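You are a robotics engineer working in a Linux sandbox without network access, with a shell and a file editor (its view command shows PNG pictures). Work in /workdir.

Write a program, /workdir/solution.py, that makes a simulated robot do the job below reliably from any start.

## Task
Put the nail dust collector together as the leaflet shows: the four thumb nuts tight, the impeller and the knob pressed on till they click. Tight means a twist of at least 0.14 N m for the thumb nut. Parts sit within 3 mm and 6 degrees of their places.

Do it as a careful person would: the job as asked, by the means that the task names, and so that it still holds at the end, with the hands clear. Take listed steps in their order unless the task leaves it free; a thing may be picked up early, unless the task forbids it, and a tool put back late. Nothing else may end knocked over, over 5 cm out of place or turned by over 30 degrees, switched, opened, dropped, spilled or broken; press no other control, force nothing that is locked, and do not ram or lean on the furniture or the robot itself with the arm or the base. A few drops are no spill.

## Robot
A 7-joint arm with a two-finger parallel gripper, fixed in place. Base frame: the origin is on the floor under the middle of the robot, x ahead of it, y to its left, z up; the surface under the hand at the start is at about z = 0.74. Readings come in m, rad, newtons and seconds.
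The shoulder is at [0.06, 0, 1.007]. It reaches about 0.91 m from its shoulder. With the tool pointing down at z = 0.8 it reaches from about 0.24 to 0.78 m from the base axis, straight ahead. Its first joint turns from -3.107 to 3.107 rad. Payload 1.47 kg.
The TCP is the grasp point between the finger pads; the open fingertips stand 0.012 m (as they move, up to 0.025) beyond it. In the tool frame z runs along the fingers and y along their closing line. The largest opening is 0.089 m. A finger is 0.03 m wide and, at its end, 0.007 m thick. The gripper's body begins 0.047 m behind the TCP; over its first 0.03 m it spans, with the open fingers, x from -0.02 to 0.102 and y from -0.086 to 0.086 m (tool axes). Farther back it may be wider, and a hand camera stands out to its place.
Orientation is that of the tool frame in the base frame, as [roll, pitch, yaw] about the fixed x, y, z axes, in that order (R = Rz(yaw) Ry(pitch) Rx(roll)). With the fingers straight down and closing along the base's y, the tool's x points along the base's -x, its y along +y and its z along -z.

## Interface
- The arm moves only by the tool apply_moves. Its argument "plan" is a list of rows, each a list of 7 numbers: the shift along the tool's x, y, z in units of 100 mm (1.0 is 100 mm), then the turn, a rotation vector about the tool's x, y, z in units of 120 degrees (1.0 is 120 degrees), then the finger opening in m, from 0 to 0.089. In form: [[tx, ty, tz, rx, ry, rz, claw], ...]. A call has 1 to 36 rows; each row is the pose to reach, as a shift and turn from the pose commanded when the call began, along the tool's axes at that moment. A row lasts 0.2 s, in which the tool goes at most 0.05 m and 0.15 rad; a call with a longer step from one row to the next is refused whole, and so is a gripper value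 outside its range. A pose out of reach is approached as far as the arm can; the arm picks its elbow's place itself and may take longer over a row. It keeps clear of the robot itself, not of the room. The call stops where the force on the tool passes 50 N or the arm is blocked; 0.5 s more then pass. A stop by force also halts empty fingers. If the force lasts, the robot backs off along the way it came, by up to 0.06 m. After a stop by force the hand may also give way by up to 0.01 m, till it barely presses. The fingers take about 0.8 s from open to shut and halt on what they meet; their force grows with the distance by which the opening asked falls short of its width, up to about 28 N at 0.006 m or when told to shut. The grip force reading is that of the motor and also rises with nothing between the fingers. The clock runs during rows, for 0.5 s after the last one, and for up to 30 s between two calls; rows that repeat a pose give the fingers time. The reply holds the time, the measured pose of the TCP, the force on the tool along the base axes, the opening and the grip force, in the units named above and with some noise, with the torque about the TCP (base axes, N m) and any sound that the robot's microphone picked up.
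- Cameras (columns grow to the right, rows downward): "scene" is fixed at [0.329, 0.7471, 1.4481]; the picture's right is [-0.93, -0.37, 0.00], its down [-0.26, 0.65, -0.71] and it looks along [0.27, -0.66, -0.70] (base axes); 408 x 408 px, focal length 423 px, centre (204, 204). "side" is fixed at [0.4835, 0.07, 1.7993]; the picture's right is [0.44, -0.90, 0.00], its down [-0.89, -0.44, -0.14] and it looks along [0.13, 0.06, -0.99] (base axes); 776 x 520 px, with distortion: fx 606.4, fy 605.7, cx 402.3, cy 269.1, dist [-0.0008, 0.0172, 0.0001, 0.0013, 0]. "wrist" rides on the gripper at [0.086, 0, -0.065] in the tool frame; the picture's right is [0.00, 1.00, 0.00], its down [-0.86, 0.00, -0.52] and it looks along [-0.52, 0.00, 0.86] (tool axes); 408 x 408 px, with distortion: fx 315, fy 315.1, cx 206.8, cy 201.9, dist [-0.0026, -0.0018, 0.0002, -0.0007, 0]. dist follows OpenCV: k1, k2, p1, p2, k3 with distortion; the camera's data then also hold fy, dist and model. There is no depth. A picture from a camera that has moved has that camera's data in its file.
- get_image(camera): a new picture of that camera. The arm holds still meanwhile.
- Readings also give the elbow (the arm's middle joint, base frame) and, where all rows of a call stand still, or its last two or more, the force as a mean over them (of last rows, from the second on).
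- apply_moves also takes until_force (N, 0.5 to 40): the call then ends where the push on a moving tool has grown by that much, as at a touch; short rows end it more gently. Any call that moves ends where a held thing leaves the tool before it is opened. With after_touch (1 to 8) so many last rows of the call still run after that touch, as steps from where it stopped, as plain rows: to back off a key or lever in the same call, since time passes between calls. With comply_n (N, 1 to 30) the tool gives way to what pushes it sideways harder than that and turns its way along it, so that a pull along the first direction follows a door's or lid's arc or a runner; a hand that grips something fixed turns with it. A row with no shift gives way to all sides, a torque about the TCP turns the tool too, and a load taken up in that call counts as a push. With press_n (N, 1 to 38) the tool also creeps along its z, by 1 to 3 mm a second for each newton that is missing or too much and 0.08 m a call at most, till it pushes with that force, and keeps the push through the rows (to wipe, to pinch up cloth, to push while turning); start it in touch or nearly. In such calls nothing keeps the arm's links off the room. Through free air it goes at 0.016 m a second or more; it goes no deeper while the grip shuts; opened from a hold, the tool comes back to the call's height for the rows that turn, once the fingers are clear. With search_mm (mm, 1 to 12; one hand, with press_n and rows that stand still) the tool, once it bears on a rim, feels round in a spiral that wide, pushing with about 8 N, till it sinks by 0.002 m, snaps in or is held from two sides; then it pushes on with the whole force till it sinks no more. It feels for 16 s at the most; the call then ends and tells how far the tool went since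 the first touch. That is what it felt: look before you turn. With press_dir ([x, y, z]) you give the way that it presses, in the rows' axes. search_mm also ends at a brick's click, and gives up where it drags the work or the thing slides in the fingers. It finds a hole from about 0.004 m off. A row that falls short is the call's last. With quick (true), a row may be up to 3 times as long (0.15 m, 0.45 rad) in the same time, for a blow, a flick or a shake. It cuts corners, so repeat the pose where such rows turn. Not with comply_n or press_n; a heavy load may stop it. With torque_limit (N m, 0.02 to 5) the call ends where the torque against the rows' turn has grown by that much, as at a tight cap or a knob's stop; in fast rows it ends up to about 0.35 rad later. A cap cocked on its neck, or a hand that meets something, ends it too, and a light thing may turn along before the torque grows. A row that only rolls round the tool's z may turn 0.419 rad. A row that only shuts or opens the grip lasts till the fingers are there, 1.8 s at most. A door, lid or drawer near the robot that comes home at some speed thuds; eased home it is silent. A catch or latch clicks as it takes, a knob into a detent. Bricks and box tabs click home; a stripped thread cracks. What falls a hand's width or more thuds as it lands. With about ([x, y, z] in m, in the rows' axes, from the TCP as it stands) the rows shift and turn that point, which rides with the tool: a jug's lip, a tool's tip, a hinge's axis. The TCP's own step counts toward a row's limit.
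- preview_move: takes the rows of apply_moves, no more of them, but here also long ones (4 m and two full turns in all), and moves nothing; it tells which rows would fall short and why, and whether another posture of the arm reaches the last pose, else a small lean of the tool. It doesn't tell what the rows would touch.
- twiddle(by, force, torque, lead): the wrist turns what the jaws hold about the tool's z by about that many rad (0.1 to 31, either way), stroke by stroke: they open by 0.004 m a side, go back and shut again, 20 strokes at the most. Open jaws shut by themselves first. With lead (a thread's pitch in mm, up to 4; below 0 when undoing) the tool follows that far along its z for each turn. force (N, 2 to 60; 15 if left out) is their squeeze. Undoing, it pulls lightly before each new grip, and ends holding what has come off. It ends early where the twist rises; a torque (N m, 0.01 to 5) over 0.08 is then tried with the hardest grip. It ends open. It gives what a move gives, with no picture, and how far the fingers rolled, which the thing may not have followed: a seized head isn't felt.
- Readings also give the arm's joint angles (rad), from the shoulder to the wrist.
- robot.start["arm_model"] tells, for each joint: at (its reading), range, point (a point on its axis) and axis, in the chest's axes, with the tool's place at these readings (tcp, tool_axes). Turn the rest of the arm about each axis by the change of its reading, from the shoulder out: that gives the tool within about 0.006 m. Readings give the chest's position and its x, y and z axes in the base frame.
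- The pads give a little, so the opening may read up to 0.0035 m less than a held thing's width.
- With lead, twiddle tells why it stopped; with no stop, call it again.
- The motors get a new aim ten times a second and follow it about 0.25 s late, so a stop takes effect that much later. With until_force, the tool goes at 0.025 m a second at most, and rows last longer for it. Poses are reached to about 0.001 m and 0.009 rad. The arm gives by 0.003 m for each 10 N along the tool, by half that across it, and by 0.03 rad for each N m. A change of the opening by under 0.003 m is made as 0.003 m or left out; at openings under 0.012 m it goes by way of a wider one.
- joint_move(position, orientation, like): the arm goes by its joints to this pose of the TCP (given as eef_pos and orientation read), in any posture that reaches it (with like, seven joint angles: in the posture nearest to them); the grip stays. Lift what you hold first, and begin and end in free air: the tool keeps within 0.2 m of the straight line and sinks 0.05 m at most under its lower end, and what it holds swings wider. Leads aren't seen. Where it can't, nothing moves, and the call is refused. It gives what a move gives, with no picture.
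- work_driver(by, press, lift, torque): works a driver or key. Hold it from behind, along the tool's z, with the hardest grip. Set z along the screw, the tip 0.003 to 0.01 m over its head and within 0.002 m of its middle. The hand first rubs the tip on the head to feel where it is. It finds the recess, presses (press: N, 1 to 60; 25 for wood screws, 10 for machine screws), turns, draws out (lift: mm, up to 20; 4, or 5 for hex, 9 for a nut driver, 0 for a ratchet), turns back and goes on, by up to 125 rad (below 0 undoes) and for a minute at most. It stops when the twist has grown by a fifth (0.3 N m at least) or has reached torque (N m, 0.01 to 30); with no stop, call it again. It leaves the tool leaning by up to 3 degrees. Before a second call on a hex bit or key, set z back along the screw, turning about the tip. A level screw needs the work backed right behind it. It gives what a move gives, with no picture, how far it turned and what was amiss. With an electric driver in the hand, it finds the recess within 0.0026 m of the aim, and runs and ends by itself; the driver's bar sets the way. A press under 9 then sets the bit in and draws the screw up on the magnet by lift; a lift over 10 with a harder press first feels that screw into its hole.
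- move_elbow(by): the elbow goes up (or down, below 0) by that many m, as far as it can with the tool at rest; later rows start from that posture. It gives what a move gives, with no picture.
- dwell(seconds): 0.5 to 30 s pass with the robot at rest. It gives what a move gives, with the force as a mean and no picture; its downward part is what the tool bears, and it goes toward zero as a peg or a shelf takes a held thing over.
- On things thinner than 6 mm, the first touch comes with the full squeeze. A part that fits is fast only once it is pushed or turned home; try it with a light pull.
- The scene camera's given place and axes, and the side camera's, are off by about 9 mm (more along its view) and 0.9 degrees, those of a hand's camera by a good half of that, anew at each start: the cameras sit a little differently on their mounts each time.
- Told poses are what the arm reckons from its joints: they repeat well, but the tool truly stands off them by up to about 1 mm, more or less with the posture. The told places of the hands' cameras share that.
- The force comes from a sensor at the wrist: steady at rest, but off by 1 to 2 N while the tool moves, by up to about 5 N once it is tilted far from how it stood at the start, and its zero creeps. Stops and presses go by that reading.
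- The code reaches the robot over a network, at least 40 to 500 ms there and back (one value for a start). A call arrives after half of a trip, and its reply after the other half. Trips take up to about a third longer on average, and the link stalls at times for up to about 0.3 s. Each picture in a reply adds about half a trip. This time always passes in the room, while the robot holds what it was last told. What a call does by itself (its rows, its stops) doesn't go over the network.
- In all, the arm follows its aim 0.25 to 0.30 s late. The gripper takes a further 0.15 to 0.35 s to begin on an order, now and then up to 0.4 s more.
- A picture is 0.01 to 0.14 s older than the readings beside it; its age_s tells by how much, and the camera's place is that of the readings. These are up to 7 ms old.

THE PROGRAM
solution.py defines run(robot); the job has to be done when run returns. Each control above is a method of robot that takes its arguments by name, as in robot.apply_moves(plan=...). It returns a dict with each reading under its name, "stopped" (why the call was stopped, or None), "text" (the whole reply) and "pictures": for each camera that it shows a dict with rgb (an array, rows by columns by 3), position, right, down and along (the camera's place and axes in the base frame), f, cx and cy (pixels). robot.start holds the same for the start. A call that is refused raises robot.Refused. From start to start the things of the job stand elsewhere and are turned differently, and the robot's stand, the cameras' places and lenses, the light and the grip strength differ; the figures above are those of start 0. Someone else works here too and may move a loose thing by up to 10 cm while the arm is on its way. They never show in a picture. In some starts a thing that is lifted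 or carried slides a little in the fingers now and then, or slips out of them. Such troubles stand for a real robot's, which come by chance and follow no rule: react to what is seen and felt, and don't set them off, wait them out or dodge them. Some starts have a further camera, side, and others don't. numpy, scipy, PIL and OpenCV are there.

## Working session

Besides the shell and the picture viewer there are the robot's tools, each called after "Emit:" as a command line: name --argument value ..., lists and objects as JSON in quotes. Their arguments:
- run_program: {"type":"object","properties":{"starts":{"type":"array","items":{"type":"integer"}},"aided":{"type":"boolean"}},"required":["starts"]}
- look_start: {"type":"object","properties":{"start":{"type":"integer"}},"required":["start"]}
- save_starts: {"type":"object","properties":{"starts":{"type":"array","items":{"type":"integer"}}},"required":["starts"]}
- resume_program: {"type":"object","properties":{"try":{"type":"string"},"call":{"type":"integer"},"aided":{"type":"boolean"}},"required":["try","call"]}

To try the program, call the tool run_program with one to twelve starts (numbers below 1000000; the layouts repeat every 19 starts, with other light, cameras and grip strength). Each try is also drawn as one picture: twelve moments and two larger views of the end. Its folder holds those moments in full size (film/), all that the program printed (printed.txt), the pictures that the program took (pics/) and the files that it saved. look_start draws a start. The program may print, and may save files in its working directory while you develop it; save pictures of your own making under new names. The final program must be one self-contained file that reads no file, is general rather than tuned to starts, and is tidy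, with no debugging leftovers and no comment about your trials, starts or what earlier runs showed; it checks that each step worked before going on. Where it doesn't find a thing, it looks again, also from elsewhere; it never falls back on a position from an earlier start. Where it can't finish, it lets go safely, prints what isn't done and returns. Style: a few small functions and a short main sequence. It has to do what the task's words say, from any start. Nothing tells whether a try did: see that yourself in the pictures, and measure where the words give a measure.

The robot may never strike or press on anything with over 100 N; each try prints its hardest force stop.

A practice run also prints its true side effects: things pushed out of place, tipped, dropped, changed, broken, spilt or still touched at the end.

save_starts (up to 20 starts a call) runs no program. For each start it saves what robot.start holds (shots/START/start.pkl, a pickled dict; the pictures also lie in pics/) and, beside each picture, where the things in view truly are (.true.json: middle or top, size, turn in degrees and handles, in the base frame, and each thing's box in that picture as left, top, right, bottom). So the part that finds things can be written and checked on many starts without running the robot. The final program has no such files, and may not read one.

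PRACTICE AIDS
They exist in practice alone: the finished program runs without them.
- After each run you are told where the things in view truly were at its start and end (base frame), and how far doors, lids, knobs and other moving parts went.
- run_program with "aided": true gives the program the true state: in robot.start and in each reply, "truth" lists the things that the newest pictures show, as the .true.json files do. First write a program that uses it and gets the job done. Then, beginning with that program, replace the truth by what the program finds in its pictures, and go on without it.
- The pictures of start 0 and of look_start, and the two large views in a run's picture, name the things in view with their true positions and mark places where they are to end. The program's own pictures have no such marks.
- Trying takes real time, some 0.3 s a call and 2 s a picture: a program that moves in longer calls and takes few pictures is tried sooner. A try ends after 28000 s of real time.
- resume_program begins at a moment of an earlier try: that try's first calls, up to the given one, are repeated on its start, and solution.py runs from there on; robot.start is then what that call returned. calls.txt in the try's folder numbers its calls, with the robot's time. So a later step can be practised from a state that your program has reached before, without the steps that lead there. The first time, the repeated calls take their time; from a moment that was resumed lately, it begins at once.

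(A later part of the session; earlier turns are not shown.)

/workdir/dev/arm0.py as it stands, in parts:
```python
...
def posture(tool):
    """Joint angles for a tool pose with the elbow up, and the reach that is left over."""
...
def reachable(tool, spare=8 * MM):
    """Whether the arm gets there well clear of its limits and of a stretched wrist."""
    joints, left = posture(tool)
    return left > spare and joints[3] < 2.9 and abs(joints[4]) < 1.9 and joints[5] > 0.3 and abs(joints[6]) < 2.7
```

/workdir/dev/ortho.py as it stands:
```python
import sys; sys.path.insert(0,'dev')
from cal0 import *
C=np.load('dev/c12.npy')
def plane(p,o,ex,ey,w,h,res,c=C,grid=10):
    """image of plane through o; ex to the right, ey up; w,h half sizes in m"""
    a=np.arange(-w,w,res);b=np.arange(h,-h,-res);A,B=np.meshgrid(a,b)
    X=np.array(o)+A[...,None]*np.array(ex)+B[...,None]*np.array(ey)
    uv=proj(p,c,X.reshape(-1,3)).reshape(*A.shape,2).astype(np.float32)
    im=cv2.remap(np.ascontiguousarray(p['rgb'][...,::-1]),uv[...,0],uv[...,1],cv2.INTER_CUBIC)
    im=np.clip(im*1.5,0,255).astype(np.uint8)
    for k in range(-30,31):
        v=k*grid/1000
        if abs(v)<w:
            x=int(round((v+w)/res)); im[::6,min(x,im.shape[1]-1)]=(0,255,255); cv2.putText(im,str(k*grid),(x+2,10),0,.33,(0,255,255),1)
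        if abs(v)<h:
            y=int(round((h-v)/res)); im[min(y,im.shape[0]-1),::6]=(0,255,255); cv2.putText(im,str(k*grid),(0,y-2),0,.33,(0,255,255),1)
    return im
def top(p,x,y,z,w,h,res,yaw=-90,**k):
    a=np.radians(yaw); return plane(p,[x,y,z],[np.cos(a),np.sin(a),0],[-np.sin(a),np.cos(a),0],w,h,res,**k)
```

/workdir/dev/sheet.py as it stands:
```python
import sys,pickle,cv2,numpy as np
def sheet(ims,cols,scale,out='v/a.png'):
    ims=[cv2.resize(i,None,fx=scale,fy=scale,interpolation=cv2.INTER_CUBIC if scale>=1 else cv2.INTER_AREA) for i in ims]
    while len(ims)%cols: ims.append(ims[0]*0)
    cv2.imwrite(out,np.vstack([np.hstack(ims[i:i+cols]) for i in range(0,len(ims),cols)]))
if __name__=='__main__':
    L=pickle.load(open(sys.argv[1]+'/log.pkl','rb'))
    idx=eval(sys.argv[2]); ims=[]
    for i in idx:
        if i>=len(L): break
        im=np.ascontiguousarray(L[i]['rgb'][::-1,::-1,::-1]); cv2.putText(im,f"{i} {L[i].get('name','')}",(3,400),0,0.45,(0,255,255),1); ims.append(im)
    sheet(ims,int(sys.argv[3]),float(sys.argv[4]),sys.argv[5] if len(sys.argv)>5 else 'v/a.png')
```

Emit:
run_program --starts '[2,3,6,10,13,17]' --aided true

```text
start 2: the program ran to its end; ended at 60 s after 45 calls; force stops 0; side effects: none; picture: runs/011_start2/film.png
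truly, at the start (base frame, m): damper sleeve middle [0.631, 0.374, 0.754], turned 79.0 degrees; damper sleeve middle [0.638, 0.342, 0.754], turned -90.0 degrees; damper sleeve middle [0.642, 0.208, 0.754], turned -87.0 degrees; damper sleeve middle [0.638, 0.252, 0.754], turned -90.0 degrees; fan frame middle [0.614, 0.622, 0.76], turned -48.0 degrees; collector cover middle [0.778, 0.537, 0.799], turned -90.0 degrees; pleated filter middle [0.761, 0.072, 0.758], turned 118.0 degrees; intake grille middle [0.575, 0.057, 0.758], turned -5.0 degrees; thumb nut middle [0.583, 0.387, 0.754], turned -90.0 degrees; thumb nut middle [0.583, 0.342, 0.754], turned -90.0 degrees; thumb nut middle [0.583, 0.297, 0.754], turned -90.0 degrees; thumb nut middle [0.587, 0.159, 0.754], turned 123.0 degrees; impeller middle [0.593, 0.457, 0.761], turned -90.0 degrees; speed knob middle [0.632, 0.162, 0.756], turned -134.0 degrees
truly, at the end (base frame, m): damper sleeve middle [0.631, 0.374, 0.754], turned 79.0 degrees; damper sleeve middle [0.638, 0.342, 0.754], turned -90.0 degrees; damper sleeve middle [0.642, 0.208, 0.754], turned -87.0 degrees; damper sleeve middle [0.638, 0.252, 0.754], turned -90.0 degrees; fan frame middle [0.614, 0.622, 0.76], turned -48.0 degrees; collector cover middle [0.778, 0.537, 0.799], turned -90.0 degrees; pleated filter middle [0.761, 0.072, 0.758], turned 118.0 degrees; intake grille middle [0.575, 0.057, 0.758], turned -5.0 degrees; thumb nut middle [0.583, 0.387, 0.754], turned -90.0 degrees; thumb nut middle [0.583, 0.342, 0.754], turned -90.0 degrees; thumb nut middle [0.583, 0.297, 0.754], turned -90.0 degrees; thumb nut middle [0.587, 0.159, 0.754], turned 123.0 degrees; impeller middle [0.593, 0.457, 0.761], turned -90.0 degrees;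 speed knob middle [0.632, 0.162, 0.756], turned -134.0 degrees; collector work board middle [0.703, 0.302, 0.744], turned -90.0 degrees; collector base middle [0.768, 0.302, 0.782], turned -90.0 degrees

start 3: the program ran to its end; ended at 70 s after 45 calls; force stops 0; side effects: none; picture: runs/011_start3/film.png
truly, at the start (base frame, m): damper sleeve middle [0.588, 0.287, 0.754], turned -90.0 degrees; damper sleeve middle [0.588, 0.242, 0.754], turned -90.0 degrees; damper sleeve middle [0.588, 0.186, 0.754], turned -134.0 degrees; damper sleeve middle [0.574, 0.143, 0.754], turned -155.0 degrees; fan frame middle [0.54, 0.551, 0.76], turned 94.0 degrees; collector cover middle [0.743, 0.523, 0.798], turned 180.0 degrees; pleated filter middle [0.759, -0.059, 0.758], turned -176.0 degrees; intake grille middle [0.561, -0.06, 0.758], turned 78.0 degrees; thumb nut middle [0.533, 0.287, 0.754], turned -90.0 degrees; thumb nut middle [0.533, 0.242, 0.754], turned -90.0 degrees; thumb nut middle [0.554, 0.053, 0.754], turned -67.0 degrees; thumb nut middle [0.611, 0.067, 0.754], turned -4.0 degrees; impeller middle [0.71, 0.367, 0.761], turned -140.0 degrees; speed knob middle [0.751, 0.066, 0.756], turned -144.0 degrees; collector work board middle [0.653, 0.202, 0.744], turned -90.0 degrees
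truly, at the end (base frame, m): damper sleeve middle [0.588, 0.287, 0.754], turned -90.0 degrees; damper sleeve middle [0.588, 0.242, 0.754], turned -90.0 degrees; damper sleeve middle [0.588, 0.186, 0.754], turned -134.0 degrees; damper sleeve middle [0.574, 0.143, 0.754], turned -155.0 degrees; fan frame middle [0.54, 0.551, 0.76], turned 94.0 degrees; collector cover middle [0.743, 0.523, 0.798], turned 180.0 degrees; pleated filter middle [0.759, -0.059, 0.758], turned -176.0 degrees; intake grille middle [0.561, -0.06, 0.758], turned 78.0 degrees; thumb nut middle [0.533, 0.287, 0.754], turned -90.0 degrees; thumb nut middle [0.533, 0.242, 0.754], turned -90.0 degrees; thumb nut middle [0.554, 0.053, 0.754], turned -67.0 degrees; thumb nut middle [0.611, 0.067, 0.754], turned -4.0 degrees; impeller middle [0.71, 0.367, 0.761], turned -140.0 degrees; speed knob middle [0.751, 0.066, 0.756], turned -144.0 degrees; collector work board middle [0.653, 0.202, 0.744], turned -90.0 degrees; collector base middle [0.718, 0.202, 0.782], turned -90.0 degrees

start 6: the program ran to its end; ended at 61 s after 45 calls; force stops 0; side effects: none; picture: runs/011_start6/film.png
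truly, at the start (base frame, m): damper sleeve middle [0.566, 0.243, 0.754], turned 24.0 degrees; damper sleeve middle [0.588, 0.192, 0.754], turned -90.0 degrees; damper sleeve middle [0.588, 0.147, 0.754], turned -90.0 degrees; damper sleeve middle [0.588, 0.102, 0.754], turned -90.0 degrees; fan frame middle [0.557, 0.498, 0.76], turned -8.0 degrees; collector cover middle [0.709, 0.424, 0.799], turned 92.0 degrees; pleated filter middle [0.76, -0.125, 0.758], turned 89.0 degrees; intake grille middle [0.547, -0.096, 0.758], turned 9.0 degrees; thumb nut middle [0.528, 0.198, 0.754], turned -94.0 degrees; thumb nut middle [0.735, 0.011, 0.754], turned -120.0 degrees; thumb nut middle [0.71, 0.282, 0.754], turned 114.0 degrees; thumb nut middle [0.645, 0.003, 0.754], turned 86.0 degrees; impeller middle [0.556, 0.319, 0.761], turned 17.0 degrees; speed knob middle [0.545, 0.099, 0.756], turned 72.0 degrees
truly, at the end (base frame, m): damper sleeve middle [0.566, 0.243, 0.754], turned 24.0 degrees; damper sleeve middle [0.588, 0.192, 0.754], turned -90.0 degrees; damper sleeve middle [0.588, 0.147, 0.754], turned -90.0 degrees; damper sleeve middle [0.588, 0.102, 0.754], turned -90.0 degrees; fan frame middle [0.557, 0.498, 0.76], turned -8.0 degrees; collector cover middle [0.709, 0.424, 0.799], turned 92.0 degrees; pleated filter middle [0.76, -0.125, 0.758], turned 89.0 degrees; intake grille middle [0.547, -0.096, 0.758], turned 9.0 degrees; thumb nut middle [0.528, 0.198, 0.754], turned -94.0 degrees; thumb nut middle [0.735, 0.011, 0.754], turned -120.0 degrees; thumb nut middle [0.71, 0.282, 0.754], turned 114.0 degrees; thumb nut middle [0.645, 0.003, 0.754], turned 86.0 degrees; impeller middle [0.556, 0.319, 0.761], turned 17.0 degrees; speed knob middle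 [0.545, 0.099, 0.756], turned 72.0 degrees; collector work board middle [0.653, 0.152, 0.744], turned -90.0 degrees; collector base middle [0.718, 0.152, 0.782], turned -90.0 degrees

start 10: the program ran to its end; ended at 50 s after 45 calls; force stops 0; side effects: none; picture: runs/011_start10/film.png
truly, at the start (base frame, m): damper sleeve middle [0.527, 0.168, 0.754], turned 174.0 degrees; damper sleeve middle [0.525, 0.05, 0.754], turned 10.0 degrees; damper sleeve middle [0.538, 0.097, 0.754], turned -90.0 degrees; damper sleeve middle [0.561, 0.008, 0.754], turned 141.0 degrees; fan frame middle [0.485, 0.458, 0.76], turned 96.0 degrees; collector cover middle [0.658, 0.426, 0.799], turned -171.0 degrees; pleated filter middle [0.688, -0.133, 0.758], turned -90.0 degrees; intake grille middle [0.523, -0.133, 0.758], turned -90.0 degrees; thumb nut middle [0.483, 0.187, 0.754], turned -90.0 degrees; thumb nut middle [0.492, 0.102, 0.754], turned 96.0 degrees; thumb nut middle [0.489, -0.003, 0.754], turned 109.0 degrees; thumb nut middle [0.609, 0.235, 0.754], turned -16.0 degrees; impeller middle [0.493, 0.257, 0.761], turned -90.0 degrees; speed knob middle [0.532, -0.033, 0.756], turned 79.0 degrees
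truly, at the end (base frame, m): damper sleeve middle [0.527, 0.168, 0.754], turned 174.0 degrees; damper sleeve middle [0.525, 0.05, 0.754], turned 10.0 degrees; damper sleeve middle [0.538, 0.097, 0.754], turned -90.0 degrees; damper sleeve middle [0.561, 0.008, 0.754], turned 141.0 degrees; fan frame middle [0.485, 0.458, 0.76], turned 96.0 degrees; collector cover middle [0.658, 0.426, 0.799], turned -171.0 degrees; pleated filter middle [0.688, -0.133, 0.758], turned -90.0 degrees; intake grille middle [0.523, -0.133, 0.758], turned -90.0 degrees; thumb nut middle [0.483, 0.187, 0.754], turned -90.0 degrees; thumb nut middle [0.492, 0.102, 0.754], turned 96.0 degrees; thumb nut middle [0.489, -0.003, 0.754], turned 109.0 degrees; thumb nut middle [0.609, 0.235, 0.754], turned -16.0 degrees; impeller middle [0.493, 0.257, 0.761], turned -90.0 degrees; speed knob middle [0.532, -0.033, 0.756], turned 79.0 degrees; collector work board middle [0.603, 0.102, 0.744], turned -90.0 degrees; collector base middle [0.668, 0.102, 0.782], turned -90.0 degrees

start 13: the program ran to its end; ended at 54 s after 45 calls; force stops 0; side effects: none; picture: runs/011_start13/film.png
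truly, at the start (base frame, m): damper sleeve middle [0.581, 0.113, 0.754], turned -94.0 degrees; damper sleeve middle [0.588, 0.192, 0.754], turned -90.0 degrees; damper sleeve middle [0.553, 0.199, 0.754], turned 162.0 degrees; damper sleeve middle [0.596, 0.078, 0.754], turned -141.0 degrees; fan frame middle [0.568, 0.435, 0.76], turned 116.0 degrees; collector cover middle [0.728, 0.387, 0.799], turned -90.0 degrees; pleated filter middle [0.738, -0.083, 0.758], turned -90.0 degrees; intake grille middle [0.573, -0.109, 0.758], turned -22.0 degrees; thumb nut middle [0.533, 0.237, 0.754], turned -90.0 degrees; thumb nut middle [0.628, 0.019, 0.754], turned 48.0 degrees; thumb nut middle [0.682, 0.031, 0.754], turned 83.0 degrees; thumb nut middle [0.539, 0.12, 0.754], turned -10.0 degrees; impeller middle [0.543, 0.307, 0.761], turned -90.0 degrees; speed knob middle [0.532, 0.012, 0.756], turned -34.0 degrees; collector work board middle [0.653, 0.152, 0.744], turned -90.0 degrees
truly, at the end (base frame, m): damper sleeve middle [0.581, 0.113, 0.754], turned -94.0 degrees; damper sleeve middle [0.588, 0.192, 0.754], turned -90.0 degrees; damper sleeve middle [0.553, 0.199, 0.754], turned 162.0 degrees; damper sleeve middle [0.596, 0.078, 0.754], turned -141.0 degrees; fan frame middle [0.568, 0.435, 0.76], turned 116.0 degrees; collector cover middle [0.728, 0.387, 0.799], turned -90.0 degrees; pleated filter middle [0.738, -0.083, 0.758], turned -90.0 degrees; intake grille middle [0.573, -0.109, 0.758], turned -22.0 degrees; thumb nut middle [0.533, 0.237, 0.754], turned -90.0 degrees; thumb nut middle [0.628, 0.019, 0.754], turned 48.0 degrees; thumb nut middle [0.682, 0.031, 0.754], turned 83.0 degrees; thumb nut middle [0.539, 0.12, 0.754], turned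 -10.0 degrees; impeller middle [0.543, 0.307, 0.761], turned -90.0 degrees; speed knob middle [0.532, 0.012, 0.756], turned -34.0 degrees; collector work board middle [0.653, 0.152, 0.744], turned -90.0 degrees; collector base middle [0.718, 0.152, 0.782], turned -90.0 degrees

start 17: the program ran to its end; ended at 70 s after 45 calls; force stops 0; side effects: none; picture: runs/011_start17/film.png
truly, at the start (base frame, m): damper sleeve middle [0.588, 0.237, 0.754], turned -90.0 degrees; damper sleeve middle [0.568, 0.202, 0.754], turned -114.0 degrees; damper sleeve middle [0.584, 0.133, 0.754], turned 75.0 degrees; damper sleeve middle [0.589, 0.071, 0.754], turned 15.0 degrees; fan frame middle [0.565, 0.484, 0.76], turned -173.0 degrees; collector cover middle [0.728, 0.387, 0.799], turned -90.0 degrees; pleated filter middle [0.698, -0.092, 0.758], turned -93.0 degrees; intake grille middle [0.53, -0.12, 0.758], turned -107.0 degrees; thumb nut middle [0.533, 0.237, 0.754], turned -90.0 degrees; thumb nut middle [0.65, 0.008, 0.754], turned -166.0 degrees; thumb nut middle [0.533, 0.147, 0.754], turned -90.0 degrees; thumb nut middle [0.533, 0.102, 0.754], turned -90.0 degrees; impeller middle [0.543, 0.307, 0.761], turned -90.0 degrees; speed knob middle [0.59, 0.0, 0.756], turned -97.0 degrees
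truly, at the end (base frame, m): damper sleeve middle [0.588, 0.237, 0.754], turned -90.0 degrees; damper sleeve middle [0.568, 0.202, 0.754], turned -114.0 degrees; damper sleeve middle [0.584, 0.133, 0.754], turned 75.0 degrees; damper sleeve middle [0.589, 0.071, 0.754], turned 15.0 degrees; fan frame middle [0.565, 0.484, 0.76], turned -173.0 degrees; collector cover middle [0.728, 0.387, 0.799], turned -90.0 degrees; pleated filter middle [0.698, -0.092, 0.758], turned -93.0 degrees; intake grille middle [0.53, -0.12, 0.758], turned -107.0 degrees; thumb nut middle [0.533, 0.237, 0.754], turned -90.0 degrees; thumb nut middle [0.65, 0.008, 0.754], turned -166.0 degrees; thumb nut middle [0.533, 0.147, 0.754], turned -90.0 degrees; thumb nut middle [0.533, 0.102, 0.754], turned -90.0 degrees; impeller middle [0.543, 0.307, 0.761], turned -90.0 degrees; speed knob middle [0.59, 0.0, 0.756], turned -97.0 degrees; collector work board middle [0.653, 0.152, 0.744], turned -90.0 degrees; collector base middle [0.718, 0.152, 0.782], turned -90.0 degrees
```

```bash
cd /workdir
cat runs/011_start*/printed.txt; python3 - <<'EOF'
import pickle,sys
sys.path.insert(0,'dev')
from sheet import *
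ims=[]
for s in (2,3,6,10,13,17):
    L=pickle.load(open(f'runs/011_start{s}/log.pkl','rb'))
    print([p['name'] for p in L])
    ims+=[p['rgb'][...,::-1] for p in L if p['name'] in('survey','cover','frame','knob')]
sheet(ims,9,.53)
EOF
```

```text
['survey', 'survey', 'survey', 'cal', 'cal', 'cal', 'cal', 'cover', 'frame', 'impeller', 'base', 'knob', 'filter', 'grille', 'hand', 'hand']
['survey', 'survey', 'survey', 'cal', 'cal', 'cal', 'cal', 'cover', 'frame', 'impeller', 'base', 'knob', 'filter', 'grille', 'hand', 'hand']
['survey', 'survey', 'survey', 'cal', 'cal', 'cal', 'cal', 'cover', 'frame', 'impeller', 'base', 'knob', 'filter', 'grille', 'hand', 'hand']
['survey', 'survey', 'survey', 'cal', 'cal', 'cal', 'cal', 'cover', 'frame', 'impeller', 'base', 'knob', 'filter', 'grille', 'hand', 'hand']
['survey', 'survey', 'survey', 'cal', 'cal', 'cal', 'cal', 'cover', 'frame', 'impeller', 'base', 'knob', 'filter', 'grille', 'hand', 'hand']
['survey', 'survey', 'survey', 'cal', 'cal', 'cal', 'cal', 'cover', 'frame', 'impeller', 'base', 'knob', 'filter', 'grille', 'hand', 'hand']
```

View /workdir/v/a.png

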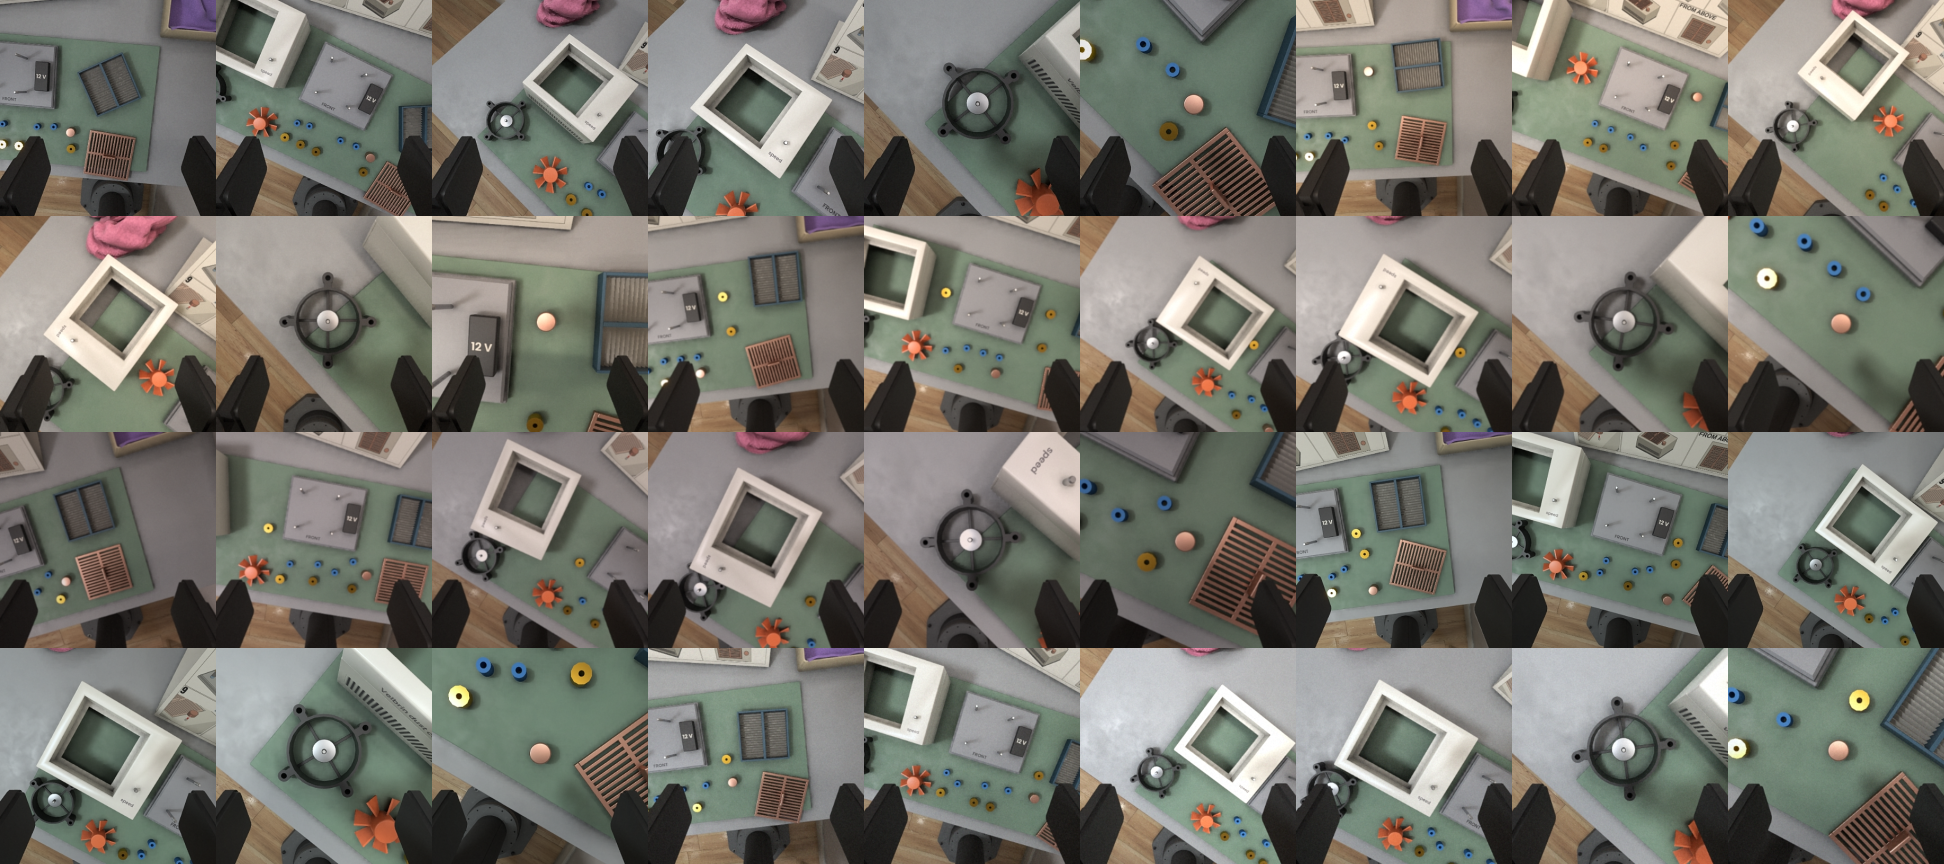

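```bash
cd /workdir; python3 - <<'EOF'
import pickle,sys
sys.path.insert(0,'dev')
from ortho import *
from scipy.spatial.transform import Rotation as Rot
C0=np.zeros(6)
def prep(p):
    p=dict(p); p.setdefault('fy',p['f']); p.setdefault('dist',np.zeros(5)); p['rgb']=(p['rgb']/1.4).astype(np.uint8); return p
ims=[]
for s,cam_,ax in ((5,'side',0),(10,'side',0),(11,'side',1),(3,'side',1)):
    st=pickle.load(open(f'shots/{s}/start.pkl','rb')); R=Rot.from_euler('xyz',st['orientation']).as_matrix()
    ims.append(plane(prep(st['pictures'][cam_]),np.array(st['eef_pos'])+[0,0,.1],R[:,ax],[0,0,1],.14,.15,.0006,c=C0,grid=20))
cv2.imwrite('v/a.png',np.hstack(ims))
EOF
```

```text
(no output)
```

View /workdir/v/a.png

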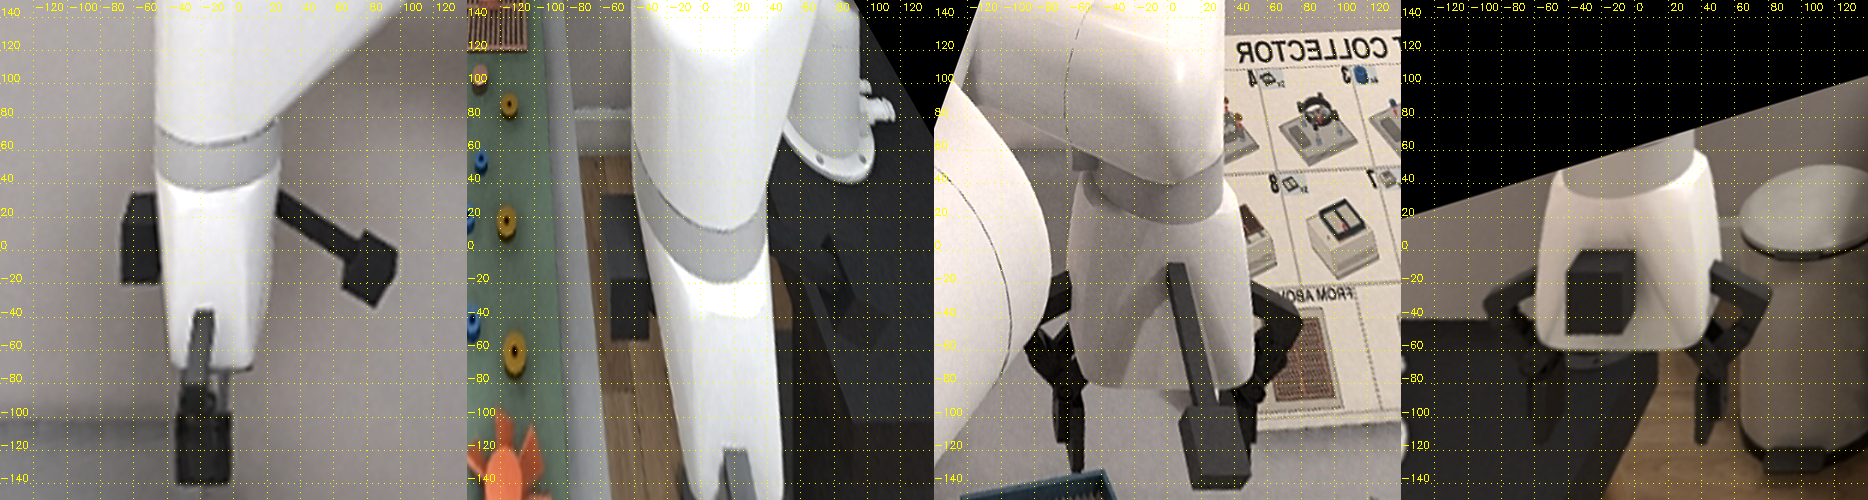

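```bash
cd /workdir && ls && ls src dev runs shots && cat src/a_geometry.py && cat dev/arm0.py
```

```text
dev
pics
runs
shots
solution.py
src
start0
v
dev:
arm0.py
c12.npy
cal0.py
lib0.py
ortho.py
sheet.py

runs:
002_start2
003_start12
004_start12
005_start12
006_start12
007_start12
008_start12
009_start12
010_start12
011_start10
011_start13
011_start17
011_start2
011_start3
011_start6

shots:
0
1
10
11
12
13
14
15
16
17
18
2
3
4
5
6
7
8
9

src:
a_geometry.py
"""Assembles the nail dust collector: sleeves, fan frame, thumb nuts, impeller, cover, filter, grille, knob."""
from dataclasses import dataclass, field
from itertools import product

import cv2
import numpy as np
from scipy.optimize import least_squares
from scipy.spatial.transform import Rotation

MM = 0.001
DEG = np.pi / 180
UP = np.array([0.0, 0.0, 1.0])
FINGERS_DOWN = np.diag([1.0, -1.0, -1.0, 1.0])
inverse = np.linalg.inv
norm = np.linalg.norm


class Trouble(Exception):
    """A step did not go as planned."""


# ---------------------------------------------------------------- poses

def pose(xyz=(0, 0, 0), yaw=0.0, lean=0.0):
    """A 4 x 4 pose whose x axis has the given heading and is raised by lean."""
    result = np.eye(4)
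    result[:3, :3] = Rotation.from_euler("ZY", [yaw, -lean]).as_matrix()
    result[:3, 3] = xyz
    return result


def nudge(step):
    """The pose of a shift and a rotation vector."""
    result = pose(step[:3])
    result[:3, :3] = Rotation.from_rotvec(step[3:]).as_matrix()
    return result


def gap(start, end):
    """The shift and rotation vector from one pose to another, in the axes of the first."""
    between = inverse(start) @ end
    return np.r_[between[:3, 3], Rotation.from_matrix(between[:3, :3]).as_rotvec()]


def raised(where, height):
    return pose((0, 0, height)) @ where


def apply(where, points):
    return points @ where[:3, :3].T + where[:3, 3]


def heading(where):
    return np.arctan2(where[1, 0], where[0, 0])


def tilt(where):
    return np.arccos(min(1.0, abs(where[2, 2])))


def wrap(angle, period=2 * np.pi):
    return (angle + period / 2) % period - period / 2


def unit(vector):
    return vector / np.maximum(norm(vector, axis=-1, keepdims=True), 1e-9)


# ---------------------------------------------------------------- arm

SHOULDER = np.array([0.06, 0.0, 1.007])
UPPER_ARM, FOREARM = 0.2977, 0.3512
WIDE_OPEN = 0.089


def azimuth(point):
    return np.arctan2(point[1] - SHOULDER[1], point[0] - SHOULDER[0])


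def posture(tool):
    """Joint angles for a tool pose with the elbow up, and the reach that is left over."""
    along = tool[:3, 2]
    flange = tool[:3, 3] - 0.247 * along - SHOULDER
    forearm = unit(flange)
    for _ in range(8):
        outward = unit(forearm - (forearm @ along) * along)
        wrist = flange - 0.076 * outward
        swing = np.arctan2(wrist[1], wrist[0])
        bend = np.arccos(np.clip((wrist @ wrist - UPPER_ARM ** 2 - FOREARM ** 2) / (2 * UPPER_ARM * FOREARM), -1, 1))
        lift = np.arctan2(norm(wrist[:2]), wrist[2]) - 0.1773
        lift -= np.arctan2(FOREARM * np.sin(bend), UPPER_ARM + FOREARM * np.cos(bend))
        forearm = pose(yaw=swing, lean=np.pi / 2 - lift - bend - 0.4)[:3, 0]
    across, hinge = pose(yaw=swing)[:3, 1], np.cross(forearm, along)
    joints = [swing, lift, 0.0, bend + 0.4,
              np.arctan2(np.cross(across, hinge) @ forearm, across @ hinge),
              np.arccos(np.clip(forearm @ along, -1, 1)),
              np.arctan2(np.cross(outward, tool[:3, 0]) @ along, outward @ tool[:3, 0])]
    return np.array(joints), UPPER_ARM + FOREARM - norm(wrist)


def reachable(tool, spare=8 * MM):
    """Whether the arm gets there well clear of its limits and of a stretched wrist."""
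    joints, left = posture(tool)
    return left > spare and joints[3] < 2.9 and abs(joints[4]) < 1.9 and joints[5] > 0.3 and abs(joints[6]) < 2.7
```

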